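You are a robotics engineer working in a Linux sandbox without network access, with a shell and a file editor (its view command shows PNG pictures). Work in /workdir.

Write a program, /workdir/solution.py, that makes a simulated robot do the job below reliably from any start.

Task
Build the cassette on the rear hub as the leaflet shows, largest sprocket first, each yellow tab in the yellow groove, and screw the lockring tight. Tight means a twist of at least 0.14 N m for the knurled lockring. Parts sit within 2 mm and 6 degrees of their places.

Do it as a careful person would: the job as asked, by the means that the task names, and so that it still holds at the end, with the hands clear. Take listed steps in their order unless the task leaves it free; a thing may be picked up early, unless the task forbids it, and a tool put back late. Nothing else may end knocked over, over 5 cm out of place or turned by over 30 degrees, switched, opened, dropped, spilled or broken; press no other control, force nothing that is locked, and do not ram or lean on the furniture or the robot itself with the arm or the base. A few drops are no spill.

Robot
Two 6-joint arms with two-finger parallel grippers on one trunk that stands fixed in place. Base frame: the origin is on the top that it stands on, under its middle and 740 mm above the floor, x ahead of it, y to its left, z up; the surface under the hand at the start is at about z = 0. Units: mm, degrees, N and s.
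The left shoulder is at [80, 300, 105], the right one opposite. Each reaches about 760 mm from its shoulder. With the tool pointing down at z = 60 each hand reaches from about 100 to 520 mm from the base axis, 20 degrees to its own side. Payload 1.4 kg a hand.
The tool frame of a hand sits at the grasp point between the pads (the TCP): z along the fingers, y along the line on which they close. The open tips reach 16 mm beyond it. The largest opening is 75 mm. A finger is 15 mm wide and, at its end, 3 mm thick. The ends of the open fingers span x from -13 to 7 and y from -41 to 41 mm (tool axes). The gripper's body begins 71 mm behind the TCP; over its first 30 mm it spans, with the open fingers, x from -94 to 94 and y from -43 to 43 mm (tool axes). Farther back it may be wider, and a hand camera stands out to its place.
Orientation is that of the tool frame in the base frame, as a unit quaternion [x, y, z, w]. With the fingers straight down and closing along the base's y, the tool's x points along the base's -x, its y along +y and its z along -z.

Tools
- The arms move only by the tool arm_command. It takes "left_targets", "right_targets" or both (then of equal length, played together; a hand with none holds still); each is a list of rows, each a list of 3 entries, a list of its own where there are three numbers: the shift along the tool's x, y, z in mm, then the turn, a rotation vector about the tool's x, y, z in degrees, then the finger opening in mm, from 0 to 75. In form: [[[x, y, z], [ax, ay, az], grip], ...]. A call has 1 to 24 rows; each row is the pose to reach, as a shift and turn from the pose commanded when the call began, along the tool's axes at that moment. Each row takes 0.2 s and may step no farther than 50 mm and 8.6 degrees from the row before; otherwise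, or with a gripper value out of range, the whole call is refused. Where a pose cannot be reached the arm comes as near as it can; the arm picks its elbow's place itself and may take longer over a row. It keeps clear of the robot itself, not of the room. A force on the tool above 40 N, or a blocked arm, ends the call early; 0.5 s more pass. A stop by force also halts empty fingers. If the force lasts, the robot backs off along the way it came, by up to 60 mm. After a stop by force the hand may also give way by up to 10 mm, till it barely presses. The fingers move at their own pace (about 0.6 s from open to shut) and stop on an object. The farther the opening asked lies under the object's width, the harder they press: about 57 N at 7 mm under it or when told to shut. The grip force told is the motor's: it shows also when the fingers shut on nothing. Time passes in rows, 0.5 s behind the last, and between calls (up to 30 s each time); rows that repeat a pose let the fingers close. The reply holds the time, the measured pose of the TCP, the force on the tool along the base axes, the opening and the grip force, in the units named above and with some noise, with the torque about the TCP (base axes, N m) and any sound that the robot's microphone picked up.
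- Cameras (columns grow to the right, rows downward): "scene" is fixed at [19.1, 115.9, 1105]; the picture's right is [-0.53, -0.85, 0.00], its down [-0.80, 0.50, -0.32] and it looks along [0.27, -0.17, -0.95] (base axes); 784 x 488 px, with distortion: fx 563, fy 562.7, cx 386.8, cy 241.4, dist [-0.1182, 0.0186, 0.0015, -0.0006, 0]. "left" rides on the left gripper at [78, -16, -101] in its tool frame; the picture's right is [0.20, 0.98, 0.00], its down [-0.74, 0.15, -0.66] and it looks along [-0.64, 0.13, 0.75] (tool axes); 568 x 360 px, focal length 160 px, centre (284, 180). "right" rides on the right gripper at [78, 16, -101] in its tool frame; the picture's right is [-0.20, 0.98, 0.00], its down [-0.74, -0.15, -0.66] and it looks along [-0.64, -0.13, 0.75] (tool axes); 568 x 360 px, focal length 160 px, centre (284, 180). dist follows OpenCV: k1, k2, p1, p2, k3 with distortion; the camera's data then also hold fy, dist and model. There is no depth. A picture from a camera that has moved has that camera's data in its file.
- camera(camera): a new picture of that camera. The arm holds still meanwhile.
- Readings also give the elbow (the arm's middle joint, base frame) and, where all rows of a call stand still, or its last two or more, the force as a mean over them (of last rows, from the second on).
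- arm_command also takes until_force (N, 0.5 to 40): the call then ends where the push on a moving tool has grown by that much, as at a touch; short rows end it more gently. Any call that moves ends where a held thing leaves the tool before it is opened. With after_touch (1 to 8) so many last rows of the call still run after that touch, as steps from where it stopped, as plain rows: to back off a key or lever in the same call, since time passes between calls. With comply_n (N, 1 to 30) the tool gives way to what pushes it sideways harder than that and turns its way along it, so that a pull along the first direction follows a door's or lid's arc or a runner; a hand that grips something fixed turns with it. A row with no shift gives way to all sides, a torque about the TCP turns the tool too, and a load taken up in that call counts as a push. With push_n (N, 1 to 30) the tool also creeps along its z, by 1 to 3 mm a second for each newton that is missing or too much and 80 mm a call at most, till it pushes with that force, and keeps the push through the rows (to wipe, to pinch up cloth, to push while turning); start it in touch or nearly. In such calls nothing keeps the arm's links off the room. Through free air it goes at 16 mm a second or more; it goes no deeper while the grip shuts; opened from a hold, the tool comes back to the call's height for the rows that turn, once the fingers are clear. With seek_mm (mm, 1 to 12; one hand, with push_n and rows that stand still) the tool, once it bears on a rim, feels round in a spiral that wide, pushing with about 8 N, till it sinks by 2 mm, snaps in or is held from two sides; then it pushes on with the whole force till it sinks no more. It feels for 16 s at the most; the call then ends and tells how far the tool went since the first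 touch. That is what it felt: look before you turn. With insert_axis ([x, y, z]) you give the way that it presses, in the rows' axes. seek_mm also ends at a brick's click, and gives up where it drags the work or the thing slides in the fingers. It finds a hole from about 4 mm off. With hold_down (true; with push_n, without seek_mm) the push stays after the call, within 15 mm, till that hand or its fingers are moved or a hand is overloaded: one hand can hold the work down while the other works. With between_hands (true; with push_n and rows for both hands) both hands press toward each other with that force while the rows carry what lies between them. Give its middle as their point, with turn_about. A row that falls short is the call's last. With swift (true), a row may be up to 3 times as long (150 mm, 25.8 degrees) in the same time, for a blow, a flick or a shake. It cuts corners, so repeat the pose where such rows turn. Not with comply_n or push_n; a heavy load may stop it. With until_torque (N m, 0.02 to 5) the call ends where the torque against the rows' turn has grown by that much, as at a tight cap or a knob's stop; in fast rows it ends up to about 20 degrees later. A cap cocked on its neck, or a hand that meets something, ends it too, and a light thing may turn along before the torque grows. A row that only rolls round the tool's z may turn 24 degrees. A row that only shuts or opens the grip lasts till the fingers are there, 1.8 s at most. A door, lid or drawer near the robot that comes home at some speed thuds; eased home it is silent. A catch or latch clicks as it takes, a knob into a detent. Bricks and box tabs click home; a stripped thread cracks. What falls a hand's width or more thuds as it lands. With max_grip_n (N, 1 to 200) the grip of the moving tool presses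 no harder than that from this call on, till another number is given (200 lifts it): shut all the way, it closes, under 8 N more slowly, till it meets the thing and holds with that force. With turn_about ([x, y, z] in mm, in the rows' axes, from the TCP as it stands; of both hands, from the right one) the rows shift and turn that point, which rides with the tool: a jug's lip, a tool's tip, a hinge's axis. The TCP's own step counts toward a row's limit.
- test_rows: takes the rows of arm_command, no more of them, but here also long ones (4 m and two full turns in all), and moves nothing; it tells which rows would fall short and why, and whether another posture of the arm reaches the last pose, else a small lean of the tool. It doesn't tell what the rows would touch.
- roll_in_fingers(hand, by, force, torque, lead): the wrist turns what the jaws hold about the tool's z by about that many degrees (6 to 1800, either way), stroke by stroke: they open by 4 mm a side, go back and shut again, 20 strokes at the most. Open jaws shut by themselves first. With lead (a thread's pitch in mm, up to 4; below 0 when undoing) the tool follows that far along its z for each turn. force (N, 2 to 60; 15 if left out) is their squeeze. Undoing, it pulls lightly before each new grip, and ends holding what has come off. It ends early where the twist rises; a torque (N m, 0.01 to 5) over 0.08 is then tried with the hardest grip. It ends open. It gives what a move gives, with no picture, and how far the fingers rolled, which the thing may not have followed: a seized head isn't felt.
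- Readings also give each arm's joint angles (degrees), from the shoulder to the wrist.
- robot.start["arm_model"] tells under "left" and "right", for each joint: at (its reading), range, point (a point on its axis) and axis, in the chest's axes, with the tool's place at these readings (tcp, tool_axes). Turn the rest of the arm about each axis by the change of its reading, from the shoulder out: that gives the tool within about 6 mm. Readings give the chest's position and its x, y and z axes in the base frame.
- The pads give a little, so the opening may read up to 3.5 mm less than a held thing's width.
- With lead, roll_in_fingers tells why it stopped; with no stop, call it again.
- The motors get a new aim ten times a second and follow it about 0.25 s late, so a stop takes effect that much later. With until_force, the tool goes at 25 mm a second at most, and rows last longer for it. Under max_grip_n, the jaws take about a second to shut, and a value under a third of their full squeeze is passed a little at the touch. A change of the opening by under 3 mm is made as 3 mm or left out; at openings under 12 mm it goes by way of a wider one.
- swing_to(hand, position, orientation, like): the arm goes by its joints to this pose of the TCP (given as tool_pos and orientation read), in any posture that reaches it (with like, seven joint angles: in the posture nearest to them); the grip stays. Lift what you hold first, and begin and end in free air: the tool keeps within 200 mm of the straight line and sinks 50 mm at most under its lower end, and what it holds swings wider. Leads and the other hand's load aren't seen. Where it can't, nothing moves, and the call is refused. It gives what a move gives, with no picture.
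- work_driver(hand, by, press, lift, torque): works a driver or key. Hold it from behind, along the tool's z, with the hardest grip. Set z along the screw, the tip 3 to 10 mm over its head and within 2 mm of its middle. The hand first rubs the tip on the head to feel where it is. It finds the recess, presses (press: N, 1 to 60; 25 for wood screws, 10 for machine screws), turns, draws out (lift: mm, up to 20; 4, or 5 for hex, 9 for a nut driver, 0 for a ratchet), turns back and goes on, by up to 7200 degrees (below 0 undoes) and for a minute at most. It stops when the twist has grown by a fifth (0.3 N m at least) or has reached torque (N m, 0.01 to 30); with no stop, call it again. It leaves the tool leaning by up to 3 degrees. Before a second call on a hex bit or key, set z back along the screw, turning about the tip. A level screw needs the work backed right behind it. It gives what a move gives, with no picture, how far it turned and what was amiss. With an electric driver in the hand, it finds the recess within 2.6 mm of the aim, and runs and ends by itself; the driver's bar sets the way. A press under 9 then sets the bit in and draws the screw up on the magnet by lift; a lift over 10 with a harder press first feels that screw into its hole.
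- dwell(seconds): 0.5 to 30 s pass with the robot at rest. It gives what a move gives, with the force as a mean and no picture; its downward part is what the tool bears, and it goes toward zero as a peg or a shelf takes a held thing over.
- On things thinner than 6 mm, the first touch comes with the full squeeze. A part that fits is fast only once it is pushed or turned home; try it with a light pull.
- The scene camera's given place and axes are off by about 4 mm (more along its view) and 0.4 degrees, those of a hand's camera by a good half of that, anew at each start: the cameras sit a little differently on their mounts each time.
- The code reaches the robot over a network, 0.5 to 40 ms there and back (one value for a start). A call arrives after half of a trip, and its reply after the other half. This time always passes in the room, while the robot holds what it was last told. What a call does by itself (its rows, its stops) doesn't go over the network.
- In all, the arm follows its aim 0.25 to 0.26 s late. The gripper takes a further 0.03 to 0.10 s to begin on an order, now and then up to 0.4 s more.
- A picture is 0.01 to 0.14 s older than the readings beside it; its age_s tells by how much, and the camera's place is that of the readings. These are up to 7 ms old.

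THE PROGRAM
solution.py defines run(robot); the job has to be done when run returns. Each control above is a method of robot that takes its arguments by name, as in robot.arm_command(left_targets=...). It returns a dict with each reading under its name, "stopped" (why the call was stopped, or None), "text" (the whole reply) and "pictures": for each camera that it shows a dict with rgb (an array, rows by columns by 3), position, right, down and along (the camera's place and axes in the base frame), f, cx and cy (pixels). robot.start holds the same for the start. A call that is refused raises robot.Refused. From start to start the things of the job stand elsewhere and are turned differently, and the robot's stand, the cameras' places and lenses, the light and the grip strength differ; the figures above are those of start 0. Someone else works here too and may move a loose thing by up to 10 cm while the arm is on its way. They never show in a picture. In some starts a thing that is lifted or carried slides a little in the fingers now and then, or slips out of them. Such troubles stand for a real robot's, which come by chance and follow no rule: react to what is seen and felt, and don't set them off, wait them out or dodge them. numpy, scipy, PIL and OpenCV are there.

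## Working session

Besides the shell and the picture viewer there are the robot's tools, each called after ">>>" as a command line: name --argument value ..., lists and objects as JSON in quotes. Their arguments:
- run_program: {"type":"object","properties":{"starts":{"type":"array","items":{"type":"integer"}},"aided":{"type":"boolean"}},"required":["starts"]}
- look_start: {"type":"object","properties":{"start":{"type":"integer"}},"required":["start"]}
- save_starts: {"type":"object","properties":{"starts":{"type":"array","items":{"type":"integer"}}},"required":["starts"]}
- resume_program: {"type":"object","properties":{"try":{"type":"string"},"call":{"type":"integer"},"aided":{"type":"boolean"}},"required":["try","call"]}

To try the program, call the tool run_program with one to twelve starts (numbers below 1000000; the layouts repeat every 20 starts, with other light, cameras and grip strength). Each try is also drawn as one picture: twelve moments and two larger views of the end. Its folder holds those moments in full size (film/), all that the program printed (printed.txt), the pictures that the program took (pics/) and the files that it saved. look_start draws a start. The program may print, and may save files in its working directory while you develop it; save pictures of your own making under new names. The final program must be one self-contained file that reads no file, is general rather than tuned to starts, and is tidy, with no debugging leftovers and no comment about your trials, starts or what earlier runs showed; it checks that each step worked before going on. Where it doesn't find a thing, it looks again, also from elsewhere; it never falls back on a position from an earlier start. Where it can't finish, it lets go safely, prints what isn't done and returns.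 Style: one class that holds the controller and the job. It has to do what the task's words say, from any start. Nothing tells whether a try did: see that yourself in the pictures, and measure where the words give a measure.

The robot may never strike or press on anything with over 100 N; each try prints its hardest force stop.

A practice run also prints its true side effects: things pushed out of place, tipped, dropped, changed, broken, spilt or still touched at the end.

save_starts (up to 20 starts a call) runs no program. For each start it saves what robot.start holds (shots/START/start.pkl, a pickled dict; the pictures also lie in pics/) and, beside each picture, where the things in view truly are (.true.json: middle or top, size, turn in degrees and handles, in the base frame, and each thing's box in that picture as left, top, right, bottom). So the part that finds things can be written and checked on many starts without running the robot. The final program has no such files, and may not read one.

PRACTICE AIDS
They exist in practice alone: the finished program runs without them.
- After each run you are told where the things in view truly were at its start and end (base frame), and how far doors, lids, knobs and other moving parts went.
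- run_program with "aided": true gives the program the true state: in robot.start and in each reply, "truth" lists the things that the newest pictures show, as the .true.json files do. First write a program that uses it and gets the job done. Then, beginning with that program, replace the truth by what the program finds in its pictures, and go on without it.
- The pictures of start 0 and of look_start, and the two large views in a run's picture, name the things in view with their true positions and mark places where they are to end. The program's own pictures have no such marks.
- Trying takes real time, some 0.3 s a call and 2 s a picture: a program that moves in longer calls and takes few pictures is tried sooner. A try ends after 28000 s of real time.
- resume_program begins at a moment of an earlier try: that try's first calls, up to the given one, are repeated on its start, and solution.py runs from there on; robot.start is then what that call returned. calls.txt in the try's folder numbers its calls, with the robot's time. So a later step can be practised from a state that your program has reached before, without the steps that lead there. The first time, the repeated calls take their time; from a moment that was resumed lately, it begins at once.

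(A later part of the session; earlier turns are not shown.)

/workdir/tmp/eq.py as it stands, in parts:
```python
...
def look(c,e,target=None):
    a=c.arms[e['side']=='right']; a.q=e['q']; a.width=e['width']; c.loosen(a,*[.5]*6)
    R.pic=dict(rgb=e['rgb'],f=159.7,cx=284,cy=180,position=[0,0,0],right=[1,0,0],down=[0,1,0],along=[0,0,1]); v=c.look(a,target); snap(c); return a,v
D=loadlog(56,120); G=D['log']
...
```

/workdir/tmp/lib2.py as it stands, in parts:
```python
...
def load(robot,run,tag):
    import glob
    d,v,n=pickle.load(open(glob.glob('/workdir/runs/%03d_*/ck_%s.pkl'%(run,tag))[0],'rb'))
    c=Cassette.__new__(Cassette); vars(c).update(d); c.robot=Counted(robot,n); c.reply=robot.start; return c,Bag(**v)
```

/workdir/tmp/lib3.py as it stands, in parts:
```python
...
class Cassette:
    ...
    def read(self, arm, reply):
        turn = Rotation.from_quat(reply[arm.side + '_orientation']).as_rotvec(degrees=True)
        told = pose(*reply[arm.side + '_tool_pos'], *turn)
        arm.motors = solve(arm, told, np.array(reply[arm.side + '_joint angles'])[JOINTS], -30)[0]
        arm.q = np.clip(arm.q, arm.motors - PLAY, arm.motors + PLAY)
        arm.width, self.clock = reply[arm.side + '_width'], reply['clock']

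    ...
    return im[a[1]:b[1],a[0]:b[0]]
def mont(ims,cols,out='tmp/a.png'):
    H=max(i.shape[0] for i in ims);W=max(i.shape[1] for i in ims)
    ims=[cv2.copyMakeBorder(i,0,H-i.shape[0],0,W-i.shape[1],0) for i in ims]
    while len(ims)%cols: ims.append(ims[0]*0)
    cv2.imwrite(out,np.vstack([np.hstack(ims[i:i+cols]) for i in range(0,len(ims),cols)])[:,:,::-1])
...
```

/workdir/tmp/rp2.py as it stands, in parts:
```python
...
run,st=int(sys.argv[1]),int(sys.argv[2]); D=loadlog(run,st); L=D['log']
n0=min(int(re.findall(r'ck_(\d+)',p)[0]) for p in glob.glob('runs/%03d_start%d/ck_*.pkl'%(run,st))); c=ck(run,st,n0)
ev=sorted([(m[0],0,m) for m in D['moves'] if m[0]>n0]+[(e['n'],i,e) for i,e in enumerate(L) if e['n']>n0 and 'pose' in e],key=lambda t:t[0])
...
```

```bash
cd /workdir && cat runs/057_start218/pics/499_right.json; cat > tmp/p.py <<'EOF'
# p.py run start t0 t1 [scale] [cols] [box]: the program's own pictures between two robot times
import sys,glob,json,cv2,numpy as np,re
run,st,t0,t1=int(sys.argv[1]),int(sys.argv[2]),float(sys.argv[3]),float(sys.argv[4]); sc=float(sys.argv[5]) if len(sys.argv)>5 else .6; cols=int(sys.argv[6]) if len(sys.argv)>6 else 4
box=[int(v) for v in sys.argv[7].split(',')] if len(sys.argv)>7 else [0,0,568,360]
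d='runs/%03d_start%d/'%(run,st); C=[l.split() for l in open(d+'calls.txt')]; cam=[(int(c[0]),float(c[1])) for c in C if c[3]=='camera']
F=sorted([f for f in glob.glob(d+'pics/*.png') if '/000_' not in f],key=lambda f:int(f.split('/')[-1].split('_')[0])); assert len(F)==len(cam),(len(F),len(cam))
ims=[]
for f,(n,t) in zip(F,cam):
    if t0<=t<=t1:
        j=json.load(open(f[:-3]+'json')); im=cv2.resize(cv2.imread(f)[box[1]:box[3],box[0]:box[2]],None,fx=sc,fy=sc,interpolation=cv2.INTER_CUBIC if sc>1 else cv2.INTER_AREA)
        cv2.putText(im,'%d %.0fs %s'%(n,t,f.split('/')[-1][:-4]),(3,14),0,.45,(0,255,255),1); ims.append(im); print(n,t,f.split('/')[-1],np.round(j['position']))
while len(ims)%cols: ims.append(ims[0]*0)
cv2.imwrite('tmp/a.png',np.vstack([np.hstack(ims[i:i+cols]) for i in range(0,len(ims),cols)]))
EOF
python tmp/p.py 57 218 530 700 .62 4
```

```text
{"position": [294.9, -128.6, 299.4], "right": [-0.985, -0.0892, -0.1481], "down": [-0.1703, 0.6475, 0.7428], "along": [0.0296, 0.7569, -0.6529], "f": 159.7, "cx": 284.0, "cy": 180.0, "age_s": 0.037}409 530.5 455_right.png [ 167. -290.  115.]
413 538.3 459_right.png [232.  30. 269.]
416 540.9 462_right.png [230.  22. 254.]
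425 552.6 471_right.png [243.  51. 240.]
427 555.8 474_right.png [239.  56. 239.]
430 559.3 477_right.png [224.  18. 257.]
438 569.6 485_right.png [239.  43. 244.]
440 572.8 487_right.png [245.  37. 251.]
443 575.9 490_right.png [248.  39. 268.]
447 582.7 494_right.png [224. -19. 306.]
451 591.0 499_right.png [ 295. -129.  299.]
456 604.8 504_left.png [228.  48. 288.]
462 626.2 511_right.png [ 299. -246.  321.]
464 630.3 513_right.png [ 418. -175.  242.]
466 633.0 515_right.png [ 417. -169.  159.]
469 635.9 518_right.png [ 433. -148.  157.]
472 639.9 521_right.png [ 432. -146.  198.]
476 647.2 525_right.png [379. 166. 272.]
481 660.0 531_left.png [124. 287. 197.]
484 664.5 534_left.png [ 94. 289. 196.]
488 675.0 538_right.png [223. -14. 300.]
492 684.0 542_right.png [ 293. -127.  300.]
497 697.9 548_left.png [220.  45. 287.]
```

View /workdir/tmp/a.png

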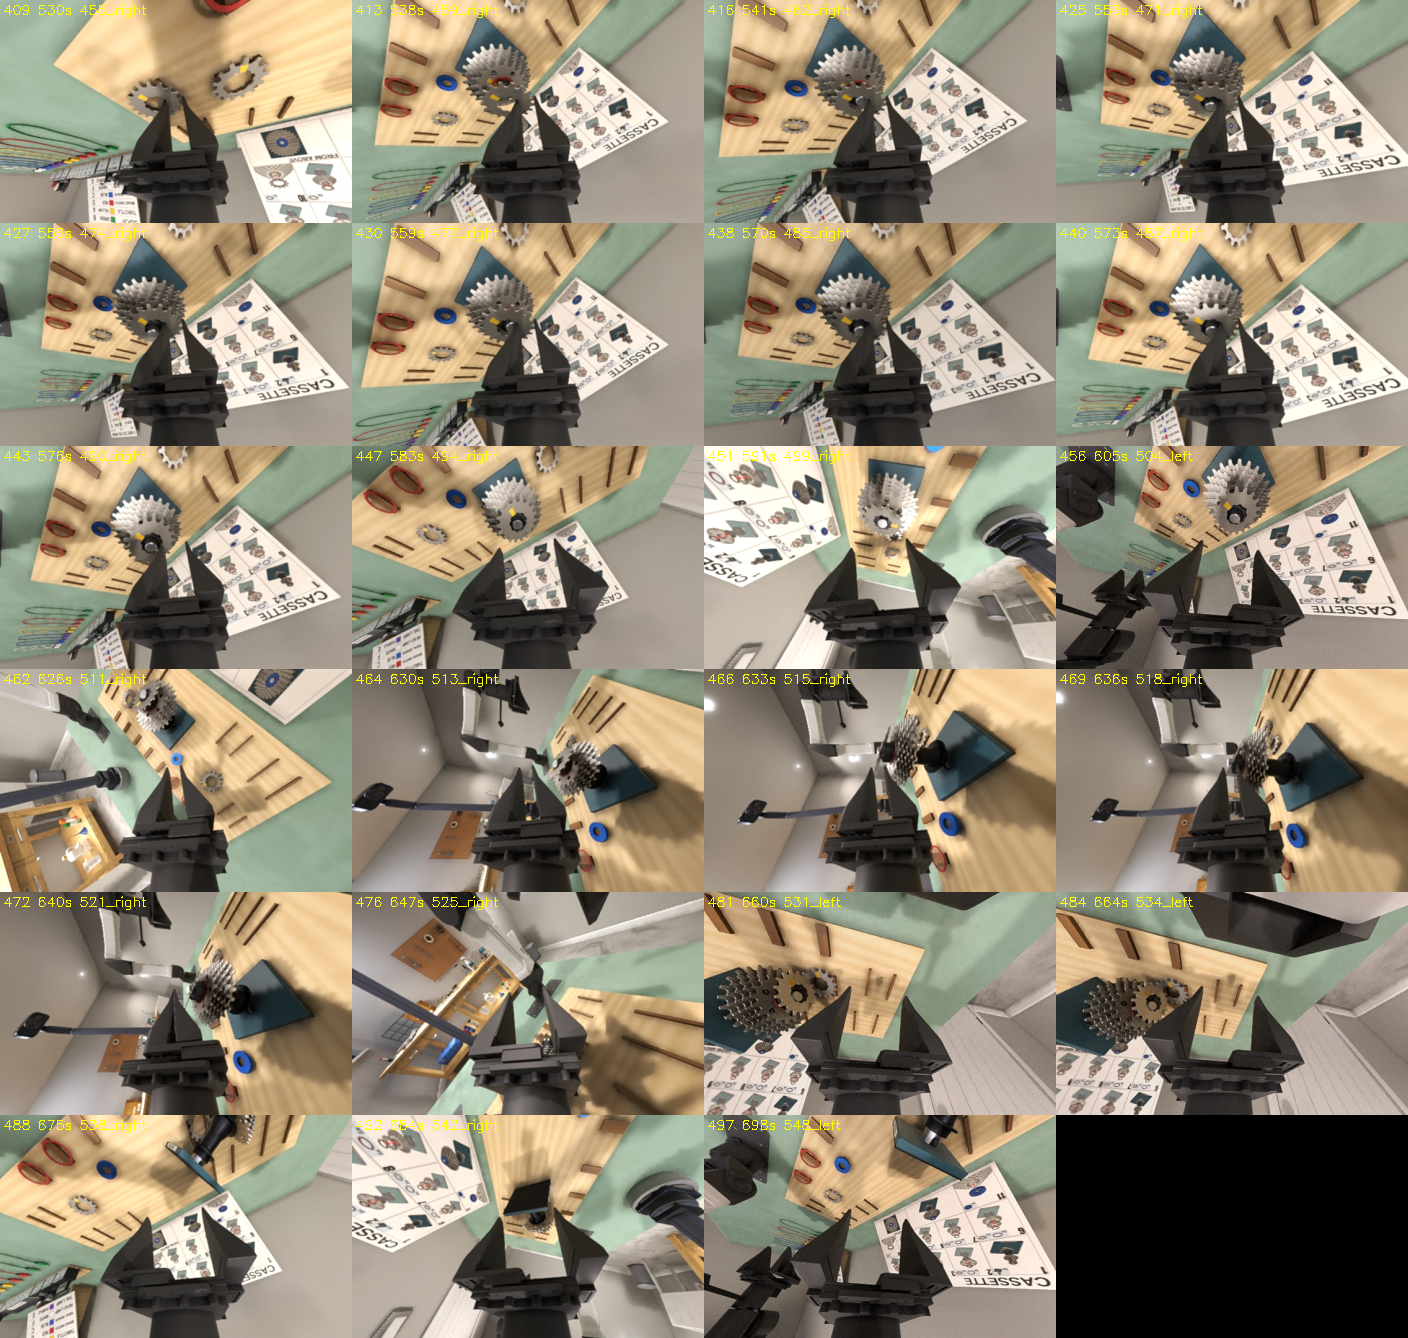

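```bash
cd /workdir && python tmp/p.py 57 218 568 606 2.6 3 150,20,370,200 >/dev/null; cp tmp/a.png tmp/b.png; python tmp/p.py 57 218 629 641 2.2 2 230,40,540,290
```

```text
464 630.3 513_right.png [ 418. -175.  242.]
466 633.0 515_right.png [ 417. -169.  159.]
469 635.9 518_right.png [ 433. -148.  157.]
472 639.9 521_right.png [ 432. -146.  198.]
```

View /workdir/tmp/b.png

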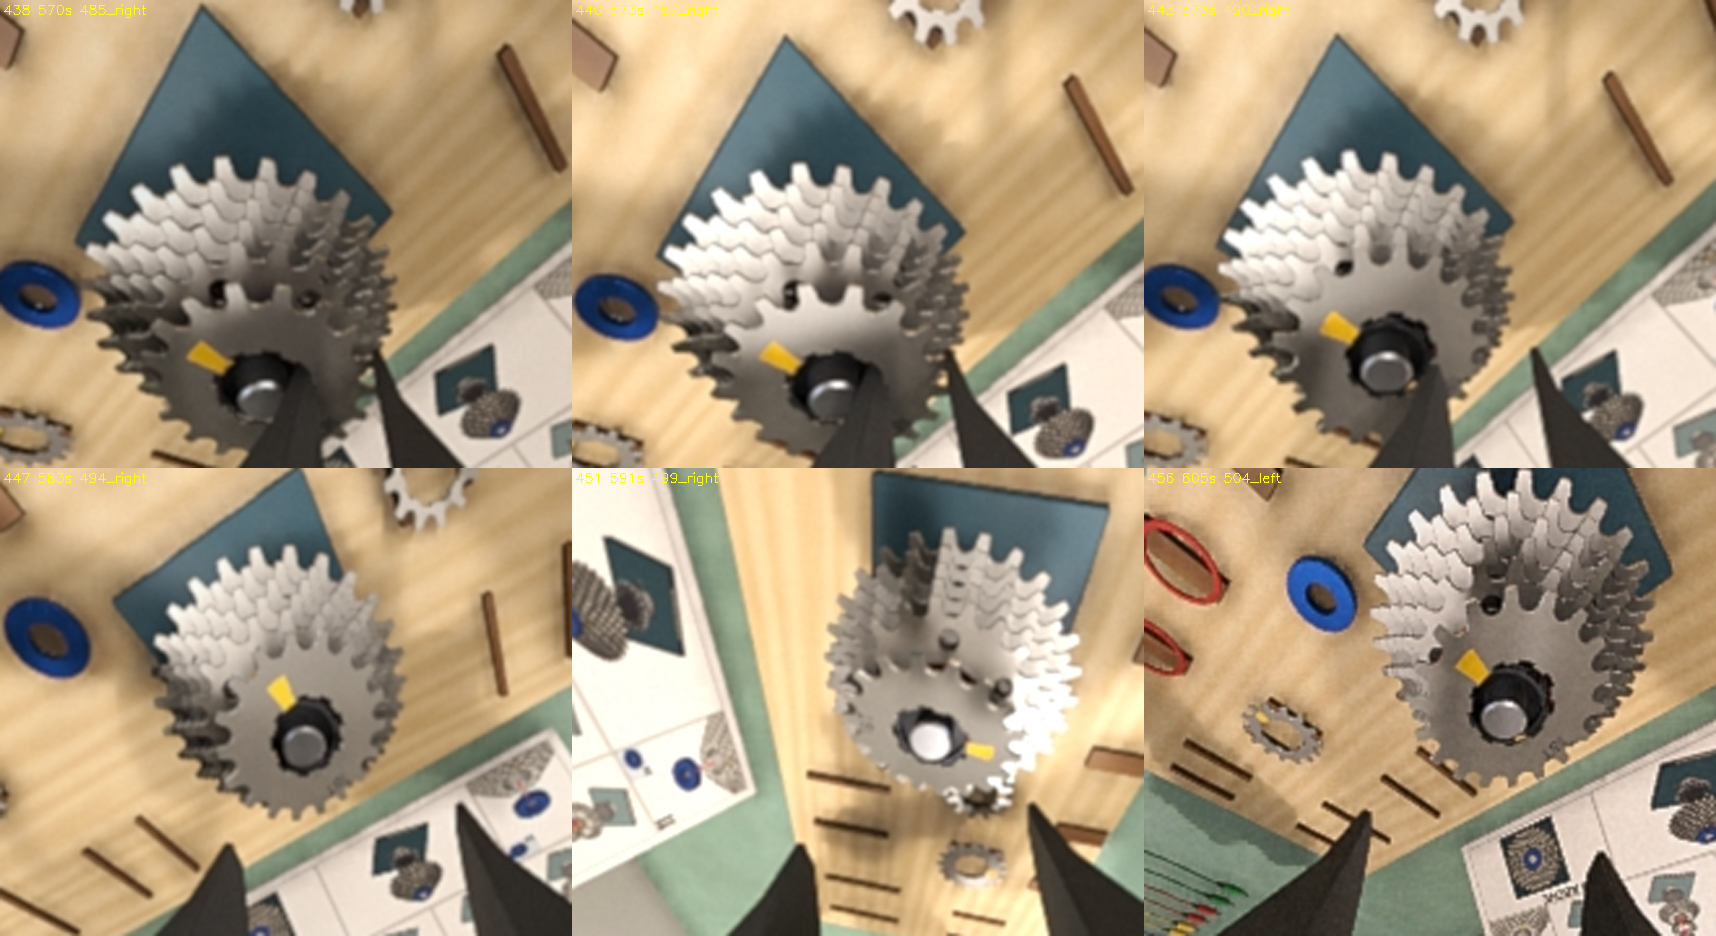

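View /workdir/tmp/a.png

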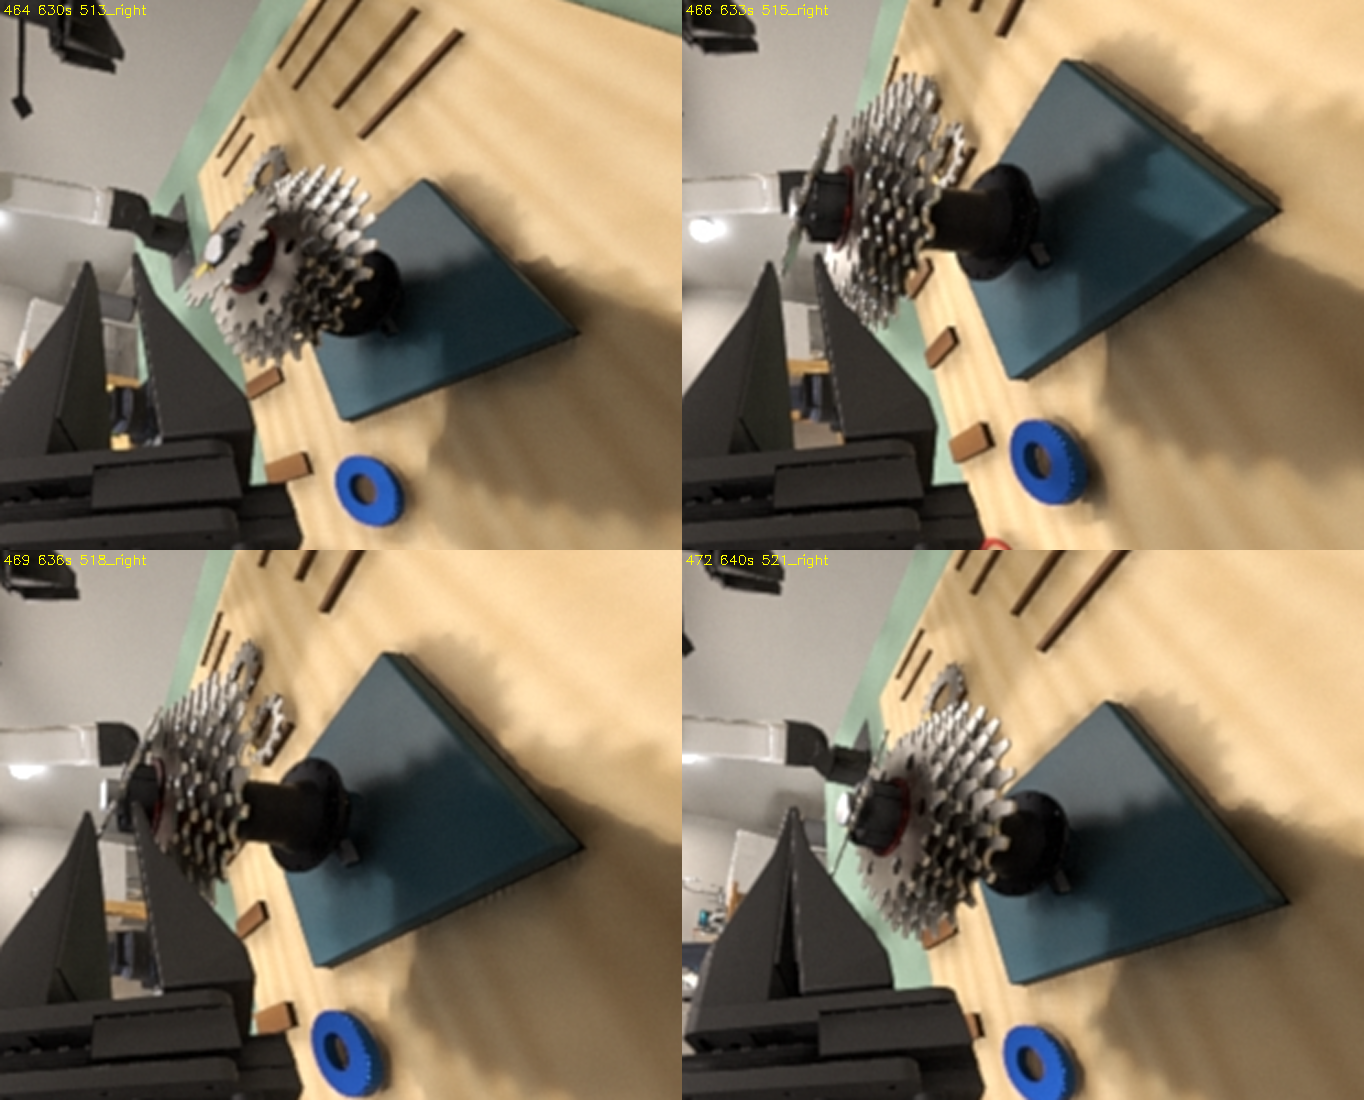

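```bash
cd /workdir && python tmp/p.py 57 217 0 170 .5 5 | tr '\n' ';' | cut -c1-1500; cp tmp/a.png tmp/b.png
```

```text
6 13.0 008_right.png [ 219. -167.  287.];10 23.0 013_left.png [220. 164. 285.];14 33.5 019_right.png [224. -67. 278.];17 40.1 023_right.png [ 169. -278.  193.];20 46.8 027_right.png [ 168. -191.  291.];24 57.6 032_left.png [174. 152. 289.];27 63.5 036_left.png [171. 239. 194.];31 73.3 041_right.png [ 288. -274.  197.];34 78.7 045_right.png [ 269. -182.  286.];38 88.4 051_left.png [273. 136. 285.];41 93.7 055_left.png [288. 233. 192.];45 102.6 060_right.png [ 331. -323.  198.];49 111.6 065_left.png [392. 387. 156.];51 113.2 068_left.png [396. 386. 120.];53 114.7 070_left.png [394. 384. 109.];58 119.9 076_left.png [395. 384. 108.];60 121.6 078_left.png [395. 384. 108.];62 122.9 080_left.png [391. 383. 117.];64 124.2 082_left.png [390. 381. 110.];74 134.3 094_left.png [390. 380. 109.];79 143.7 100_left.png [302.  54. 257.];82 146.1 103_left.png [295.  51. 246.];92 159.1 115_left.png [322.  66. 238.];95 162.2 118_left.png [324.  71. 252.];99 168.6 123_left.png [117. 192. 161.];
```

View /workdir/runs/057_start217/film.png

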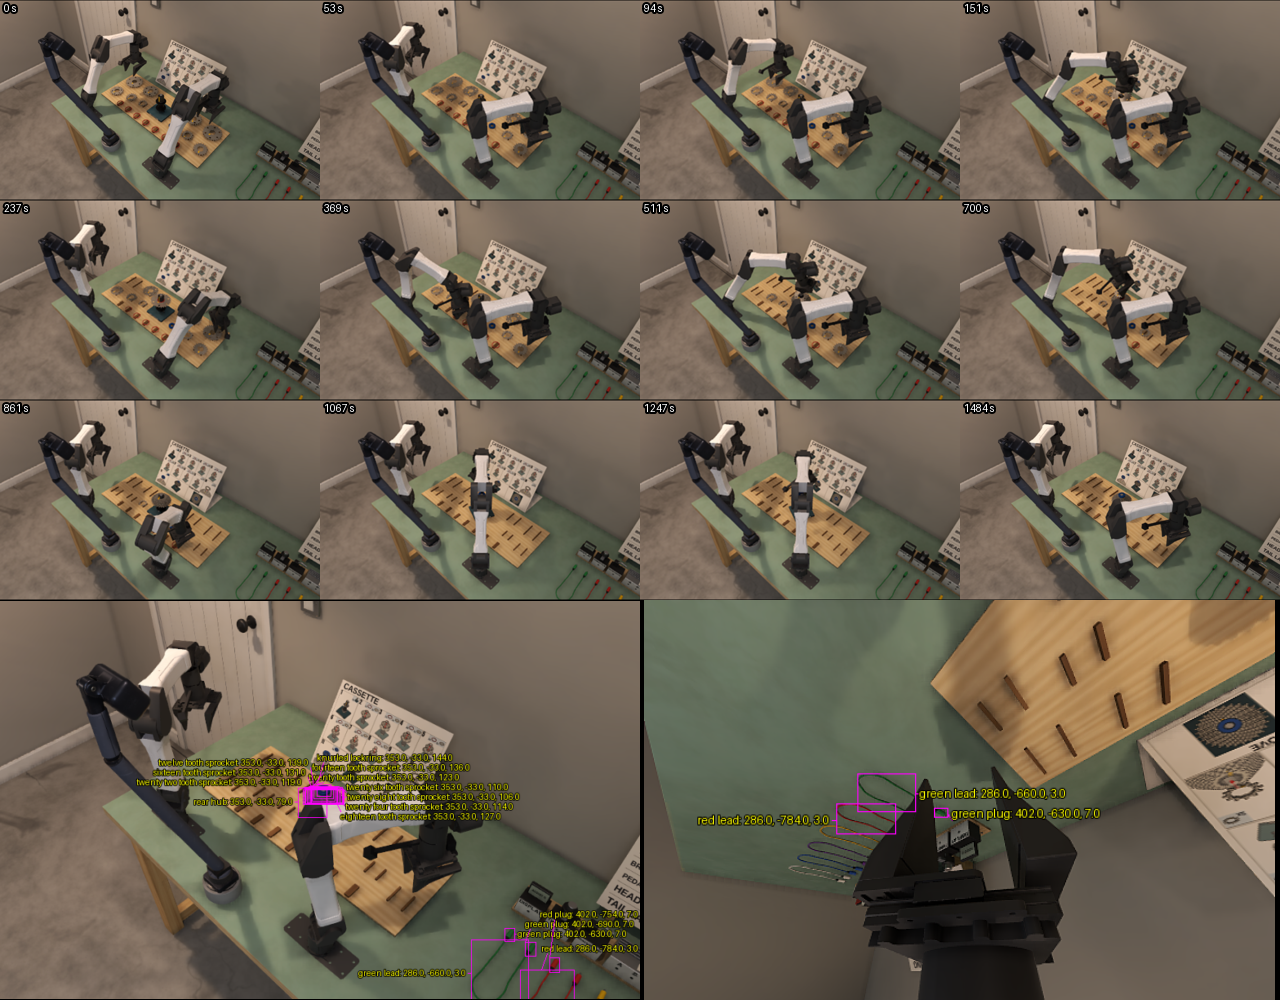

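```bash
cd /workdir && sed -i 's/    if t0<=t<=t1:/    if t0<=t<=t1 and (K:=globals().get("K",-1)+1)%int(__import__("os").environ.get("EVERY",1))==0:/' tmp/p.py && EVERY=3 python tmp/p.py 57 217 960 1484 .6 6 120,0,470,300 | tr '\n' ';' | cut -c1-1500
```

```text
736 964.9 792_right.png [214.  77. 117.];753 986.4 809_right.png [236. -32. 227.];760 995.4 816_right.png [246. -28. 260.];767 1001.6 823_right.png [ 201. -157.  110.];776 1012.1 833_right.png [261. -88. 253.];792 1043.1 849_right.png [ 313. -129.  248.];839 1121.0 897_right.png [ 323. -132.  245.];859 1162.0 918_right.png [ 322. -133.  246.];898 1223.8 958_right.png [ 324. -131.  244.];927 1276.0 988_right.png [ 322. -132.  243.];942 1312.3 1003_right.png [ 323. -132.  242.];957 1349.3 1019_right.png [ 323. -132.  241.];972 1386.5 1035_right.png [ 322. -132.  240.];987 1425.6 1050_right.png [ 322. -132.  239.];1011 1468.7 1075_right.png [ 323. -131.  238.];
```

View /workdir/tmp/a.png

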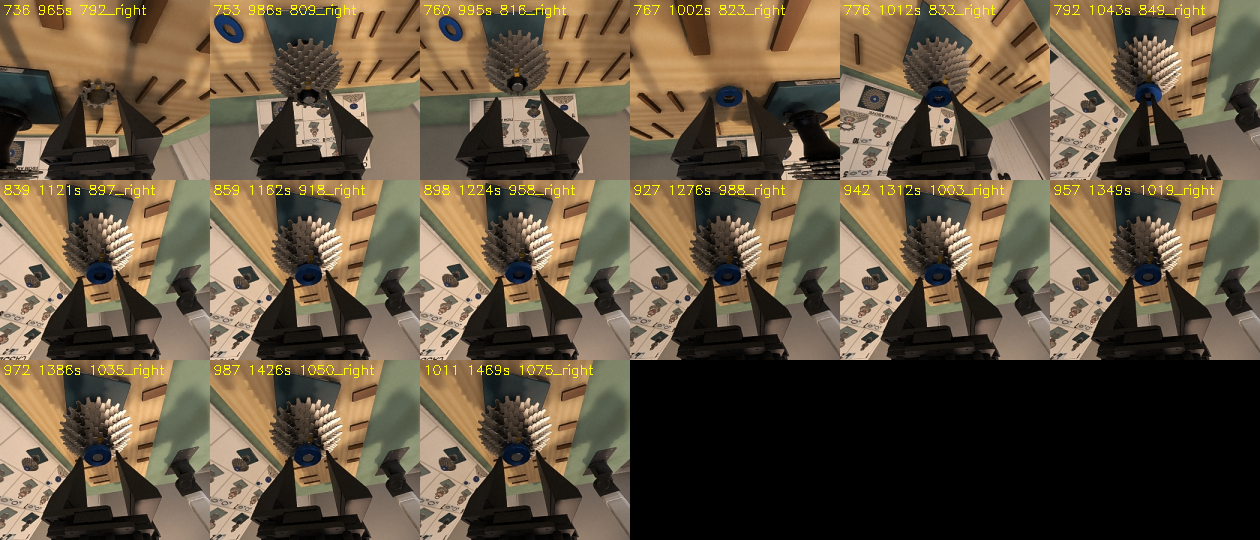

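```bash
cd /workdir && python tmp/p.py 57 217 1013 1125 1.5 3 130,0,450,300 | tr '\n' ';' | cut -c1-1500; echo; sed -n 776,812p runs/057_start217/calls.txt | tr '\n' ';' | sed 's/ s arm_command//g'
```

```text
784 1021.0 841_right.png [261. -90. 246.];786 1024.0 843_right.png [ 322. -132.  266.];792 1043.1 849_right.png [ 313. -129.  248.];811 1074.8 869_right.png [ 320. -130.  247.];830 1104.2 888_right.png [ 321. -130.  246.];839 1121.0 897_right.png [ 323. -132.  245.];

776 1012.1 s camera;777 1013.4;778 1014.6;779 1015.7;780 1016.5;781 1018.2;782 1019.8;783 1020.9;784 1021.0 s camera;785 1024.0;786 1024.0 s camera;787 1025.0;788 1029.7;789 1033.1;790 1039.5;791 1043.1;792 1043.1 s camera;793 1045.0;794 1046.2;795 1047.8;796 1049.9;797 1051.6;798 1052.7;799 1053.9;800 1055.0;801 1056.3;802 1057.4;803 1058.5;804 1059.7;805 1060.8;806 1062.0;807 1066.7;808 1070.3;809 1071.2;810 1074.8;811 1074.8 s camera;812 1076.2;
```

View /workdir/tmp/a.png

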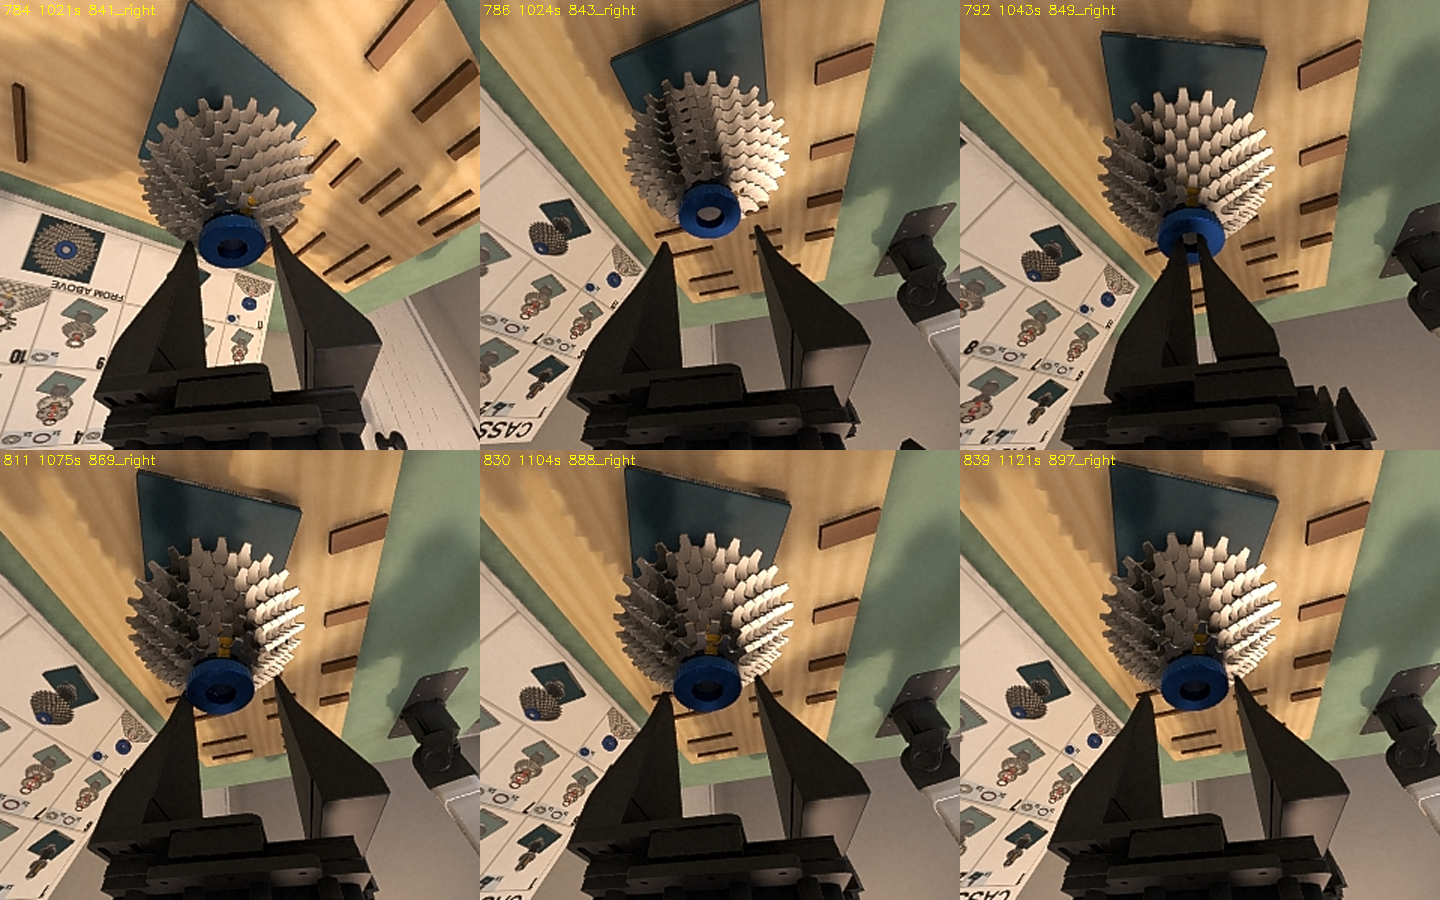

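```bash
cd /workdir && python tmp/p.py 57 213 1192 1312 1.5 6 190,70,380,220 | tr '\n' ';' | cut -c1-1800
```

```text
879 1194.9 939_right.png [178. -83. 162.];881 1196.4 941_right.png [177. -83. 125.];883 1197.7 943_right.png [177. -82. 114.];887 1201.7 947_right.png [177. -83. 115.];891 1207.8 951_right.png [ 187. -191.  248.];894 1210.6 955_right.png [ 181. -194.  218.];903 1223.1 964_right.png [ 171. -195.  155.];905 1226.3 966_right.png [ 170. -191.  146.];907 1229.8 968_right.png [ 170. -193.  129.];909 1232.4 970_right.png [ 172. -192.  122.];912 1236.1 973_right.png [ 173. -192.  119.];934 1262.7 995_right.png [ 173. -185.  132.];936 1265.3 997_right.png [ 177. -184.  142.];939 1269.5 1000_right.png [ 168. -186.  139.];945 1278.0 1007_right.png [ 174. -174.  116.];947 1280.5 1009_right.png [ 170. -176.  136.];951 1285.4 1013_right.png [ 175. -172.  128.];954 1290.3 1016_right.png [ 173. -208.  160.];956 1292.0 1018_right.png [ 170. -210.  124.];958 1293.4 1020_right.png [ 168. -210.  114.];965 1300.8 1027_right.png [ 167. -210.  114.];969 1307.8 1031_right.png [ 209. -217.  267.];971 1309.4 1033_right.png [ 210. -215.  258.];
```

View /workdir/tmp/a.png

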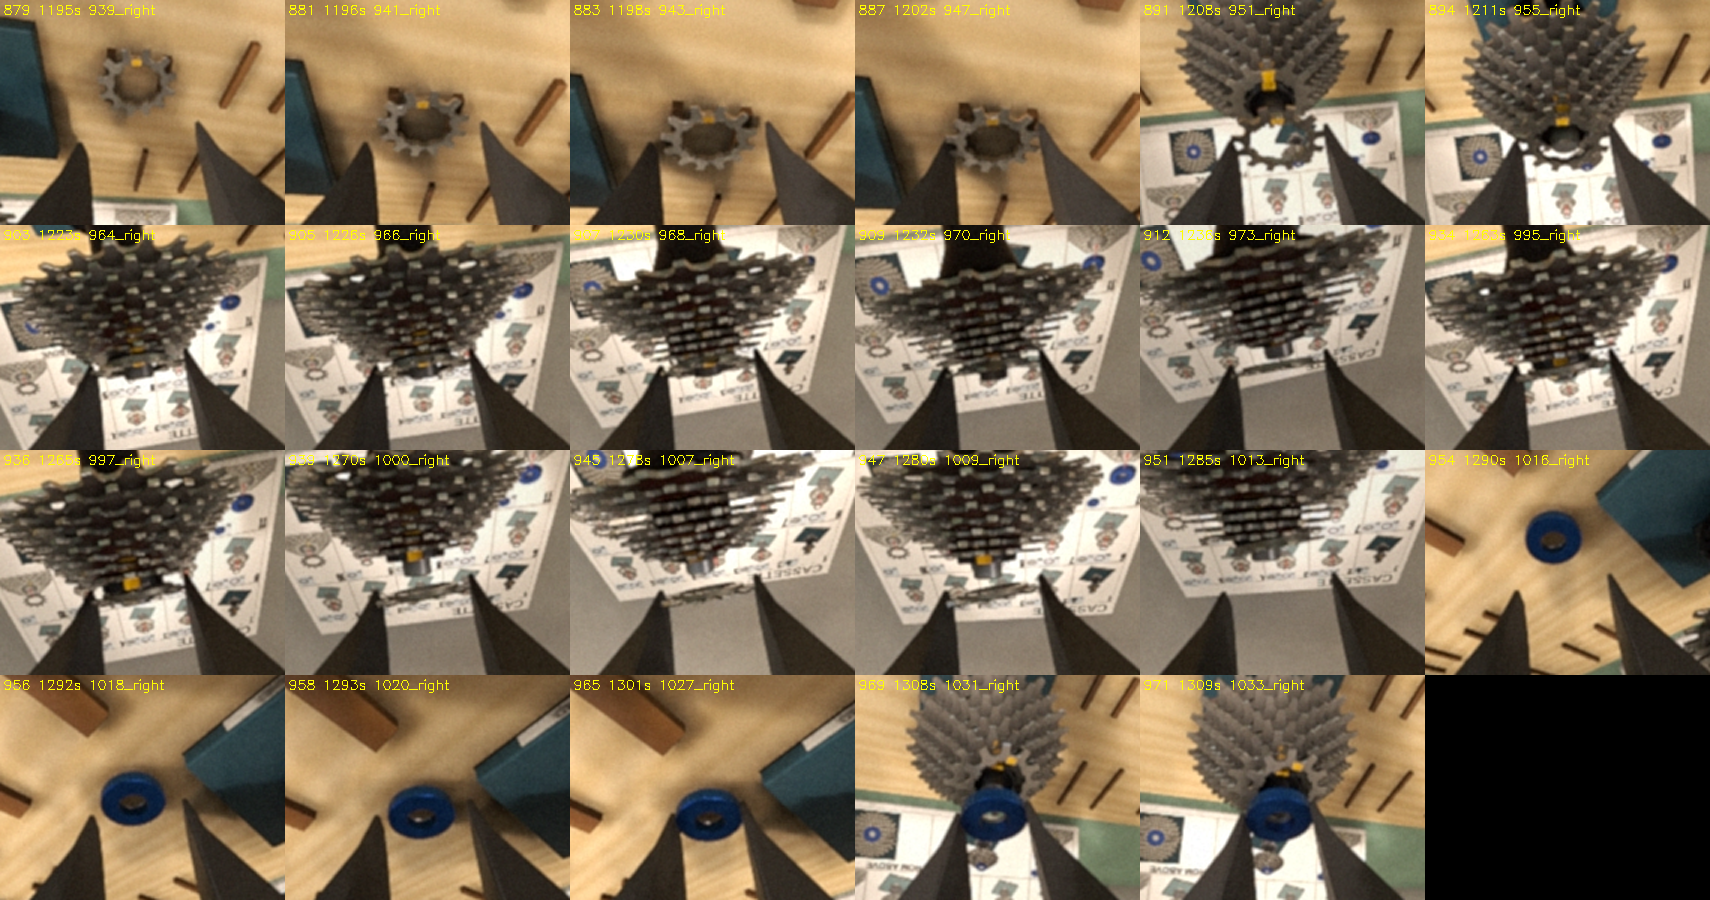

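```bash
cd /workdir && python tmp/p.py 57 212 660 975 .75 7 130,10,460,260 | tr '\n' ';' | cut -c1-2800
```

```text
506 660.1 555_left.png [276. 368. 142.];508 661.8 557_left.png [278. 366.  97.];510 663.1 559_left.png [277. 367.  87.];519 672.7 569_left.png [277. 367.  88.];523 680.6 573_left.png [302.  28. 232.];526 683.0 576_left.png [301.  28. 222.];535 694.0 585_left.png [320.  38. 214.];537 697.4 587_left.png [324.  49. 201.];540 700.5 591_left.png [303.  45. 206.];549 711.9 600_left.png [320.  46. 201.];552 715.2 603_left.png [328.  48. 220.];557 728.4 608_right.png [272. -50. 313.];561 737.3 612_right.png [ 323. -171.  294.];567 752.4 619_left.png [295.  28. 313.];572 772.3 624_right.png [ 145. -249.  240.];574 776.3 626_right.png [ 219. -201.  248.];576 778.9 628_right.png [ 226. -198.  188.];580 782.4 633_right.png [ 258. -200.  177.];583 786.6 636_right.png [ 257. -201.  217.];586 792.8 639_right.png [210. 116. 122.];590 798.9 643_right.png [189. 102. 176.];595 802.5 648_left.png [157. 341. 287.];599 808.5 652_left.png [128. 276. 277.];603 816.0 656_right.png [187.  99. 179.];606 819.0 659_right.png [187.  99. 179.];610 822.9 663_left.png [155. 333. 284.];613 835.3 667_right.png [186.  99. 181.];617 843.5 671_left.png [228. 348. 143.];619 845.4 673_left.png [224. 351.  98.];621 846.7 675_left.png [222. 350.  89.];624 849.5 678_left.png [226. 351.  89.];626 851.2 680_left.png [226. 351.  90.];628 852.6 682_left.png [228. 353.  98.];630 853.9 684_left.png [228. 354.  88.];637 861.2 691_left.png [227. 353.  89.];641 868.4 695_left.png [276. 368. 115.];648 879.5 703_left.png [185. 272. 196.];653 886.1 708_left.png [276. 368. 138.];655 887.8 710_left.png [277. 368.  98.];657 889.1 712_left.png [276. 368.  88.];661 893.1 716_left.png [278. 366.  88.];667 902.6 722_left.png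 [181. 260. 270.];678 910.7 733_left.png [252. 346. 120.];679 911.1 734_left.png [252. 346. 120.];683 916.7 738_left.png [176. 263. 195.];689 922.5 744_left.png [197. 331. 121.];691 924.1 746_left.png [205. 339.  82.];693 925.4 748_left.png [205. 343.  72.];697 929.3 753_left.png [207. 341.  71.];701 937.3 757_left.png [200. 332.  96.];709 954.7 765_left.png [176. 250. 202.];712 959.4 768_left.png [161. 245. 134.];714 960.9 770_left.png [161. 245.  96.];716 962.2 772_left.png [160. 245.  86.];720 966.2 776_left.png [160. 245.  85.];724 974.0 780_left.png [239. -77. 238.];
```

View /workdir/tmp/a.png

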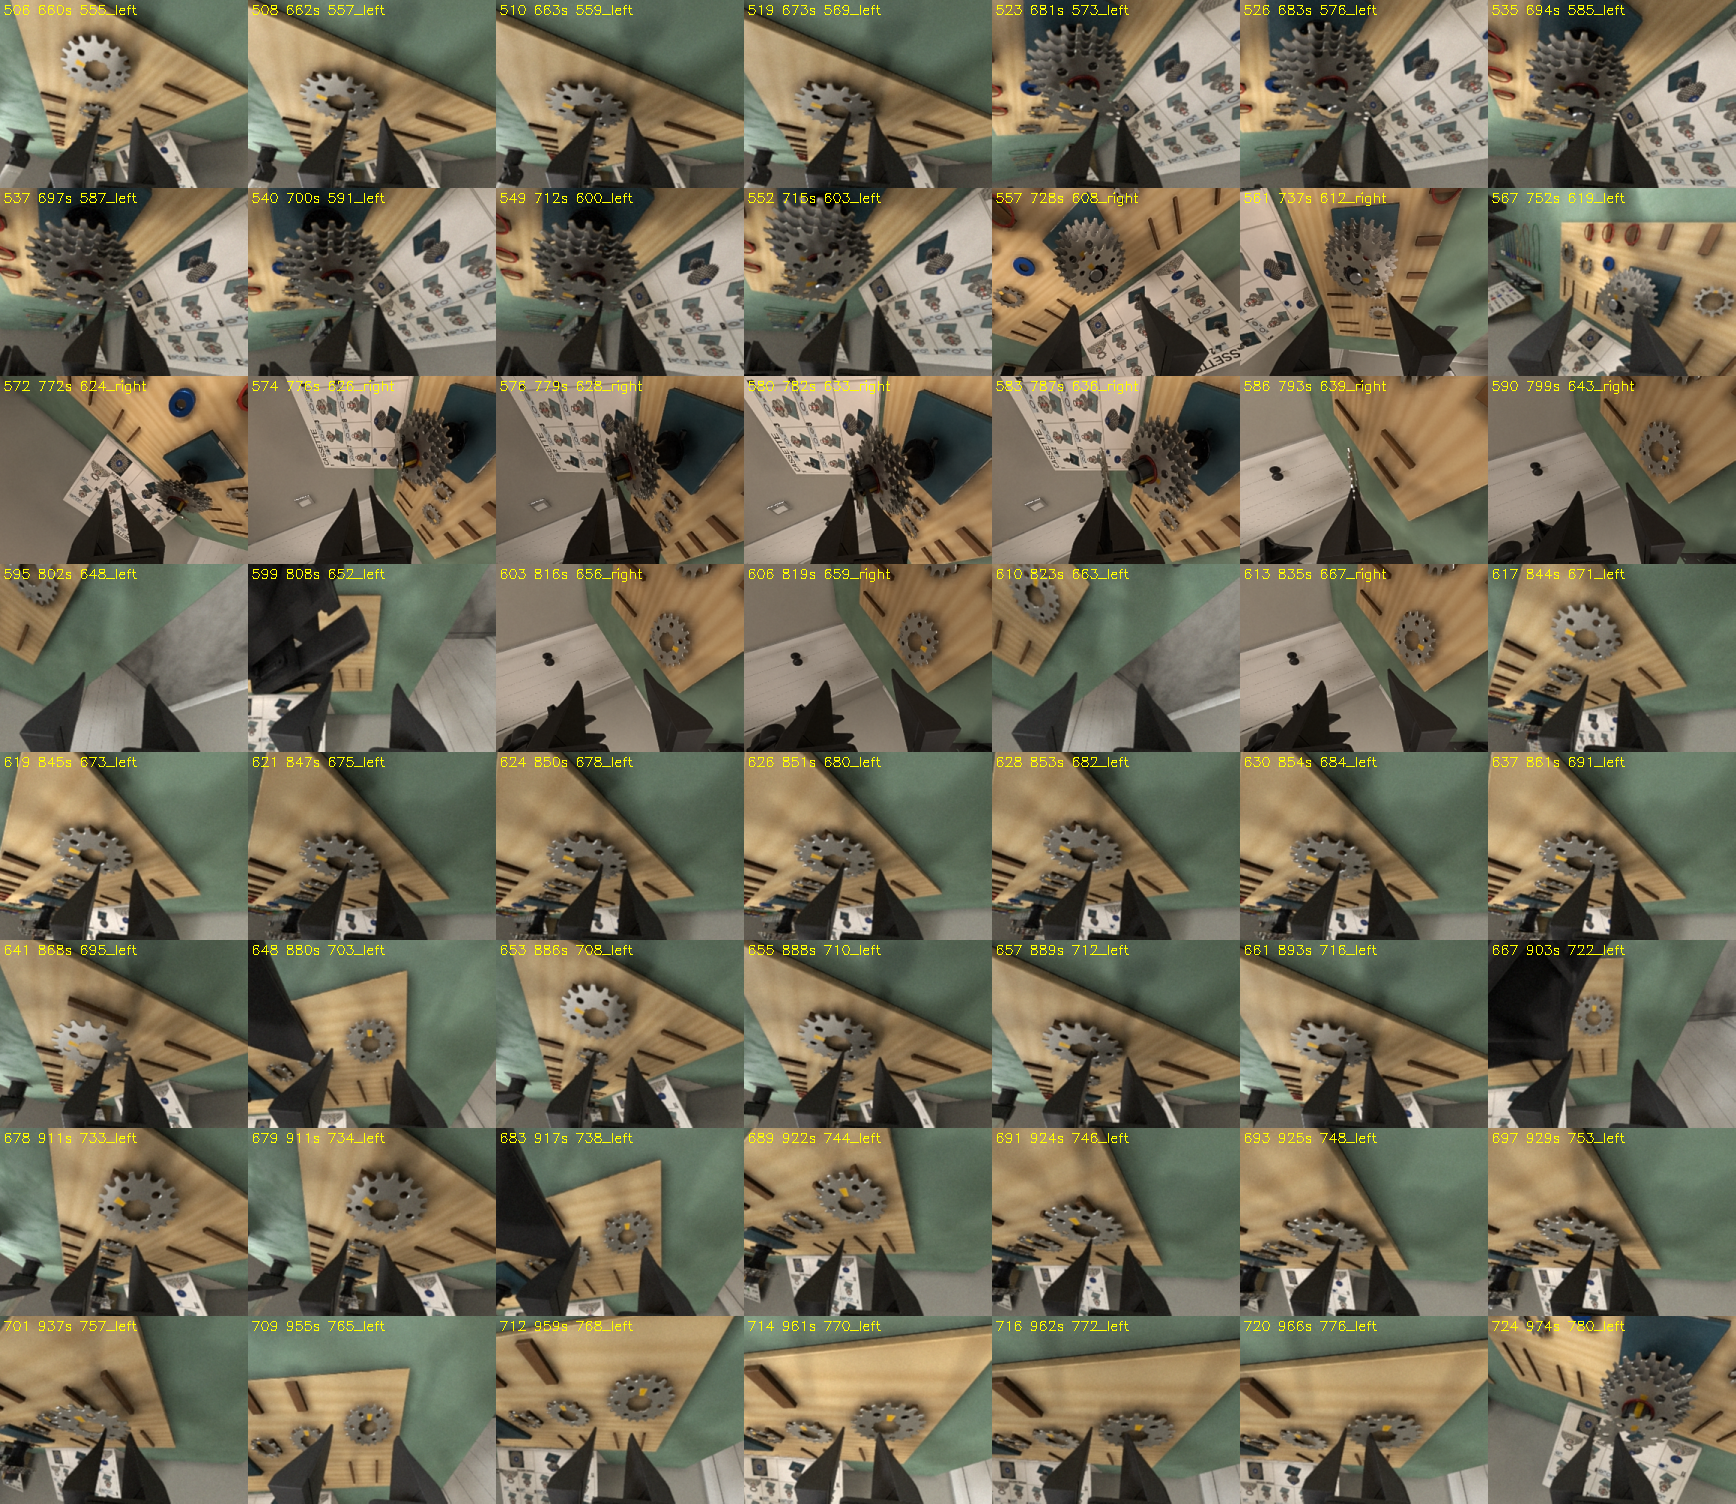

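```bash
cd /workdir && cat > tmp/tm.py <<'EOF'
import sys,glob,re,numpy as np
# time per part
for run in map(int,sys.argv[1:]):
  print('run',run,'  28  sp  26  sp  24  sp  22  sp  20  sp  18  sp  16  sp  14  12 lock')
  for d in sorted(glob.glob('runs/%03d_start*'%run)):
    C=[float(l.split()[1]) for l in open(d+'/calls.txt')]
    if glob.glob(d+'/log.txt') and 'in its place' not in open(d+'/log.txt').read():
        P=[(int(n),k) for n,k in re.findall(r'#(\d+) (\w\w) ',open(d+'/log.txt').read())]; T=[C[n-1] for (n,k),p in zip(P,[(0,'')]+P) if k!=p[1]]+[C[-1]]; tr=open(d+'/log.txt').read().count('Trouble')
    else:
        s=open((glob.glob(d+'/log.txt')+[d+'/printed.txt'])[0]).read(); T=[65]+[float(t) for t in re.findall(r'(\d+) s: the',s)]; tr=s.count('trouble')
    print(d[-3:],'  ',*['%3d'%t for t in np.diff(T)],'troubles',tr)
EOF
python tmp/tm.py 56 57; grep -ho "Trouble: [^.]*" runs/056*/log.txt | sort | uniq -c
```

```text
run 56   28  sp  26  sp  24  sp  22  sp  20  sp  18  sp  16  sp  14  12 lock
120     41  50  82  31 100  30  39  32  77  37  39  36  36  34  44  48 400 troubles 0
121     44  36  48  40  51  42  44  32  54  40  43  38  48  36  73  43 430 troubles 0
122     46  38  82  43  49  33  43  51  37  36  36  33  44  40  61  44 397 troubles 0
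123     43  49  42  35 112  37  36  36  48  35  38  39  47  29  42  48 383 troubles 1
124     53  44  47  39  34  39  52  36  43  40  34  32  69  37  41  42 507 troubles 1
125    157 159  52  34  59  41  58  35  74  36  38  35 102  37  64  38 402 troubles 4
126     71  48 158  36  48  37  60  31  45  38 149  37  65  35  37  53 378 troubles 3
129     55  35  49  39  38  38  59  37  46  41 151  33  47  38  37  62 413 troubles 1
131     64  32  68  41  88  29  77  41  81  35  64  32  42  42  33  63 429 troubles 2
133    106  37  53  36  37  33  36  32  41  35 371  34  43  34  43 129 399 troubles 5
137     53  43  42  45  46  36  48  30  55  39  39  32  45  33  57  75 411 troubles 0
138    179  40  43  38  51  35  98  34  45  36  49  36  45  38  43  68 434 troubles 4
run 57   28  sp  26  sp  24  sp  22  sp  20  sp  18  sp  16  sp  14  12 lock
208     51  44 212  53  70  41 334  39  75  40 411  35  46  31  39  39 403 troubles 4
209     68  36  50  40  66  35  65  37  43  45  39  34  43  44  42  51 408 troubles 0
210    205  48  53  34  81  41  35  31  59  40  37  38  50  31  40  44 392 troubles 1
211     81  34  61  37  42  39  50  37  51  41  47  35  45  33  38  96 379 troubles 0
212    220  81  81  35  61  36  36  35 358  36  34  39  62  40  43  38 400 troubles 6
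213     60  32  43  34  36  34  36  32  57  39 410  41 194  36  42  94 troubles 8
214     35  54  41  36  55  39  54  41  41  45  42  36  65  32  37  45 410 troubles 0
215     35  70  38  32  58  41  35  32  72  37  40  34  71  32  38  46 375 troubles 0
216     75  45  46  37  47  38  37  30  45  39  45  35  42  30  38  41 395 troubles 0
217     97  48  68  42  39  35  47  34  64  39  65  33 175  34  62  48 481 troubles 3
218     66  38  56  38  35  30  55  39  57  40 troubles 6
219     43  42  40  39  46  44  38  36 108  36  35  32  44  29  40  42 391 troubles 1
      1 Trouble: it has slid in the fingers
      6 Trouble: it slipped out of the fingers
      1 Trouble: it was not where it had been seen
      9 Trouble: its teeth did not mesh
      3 Trouble: the grip was not good
      1 Trouble: the hub was not where it had been seen
```

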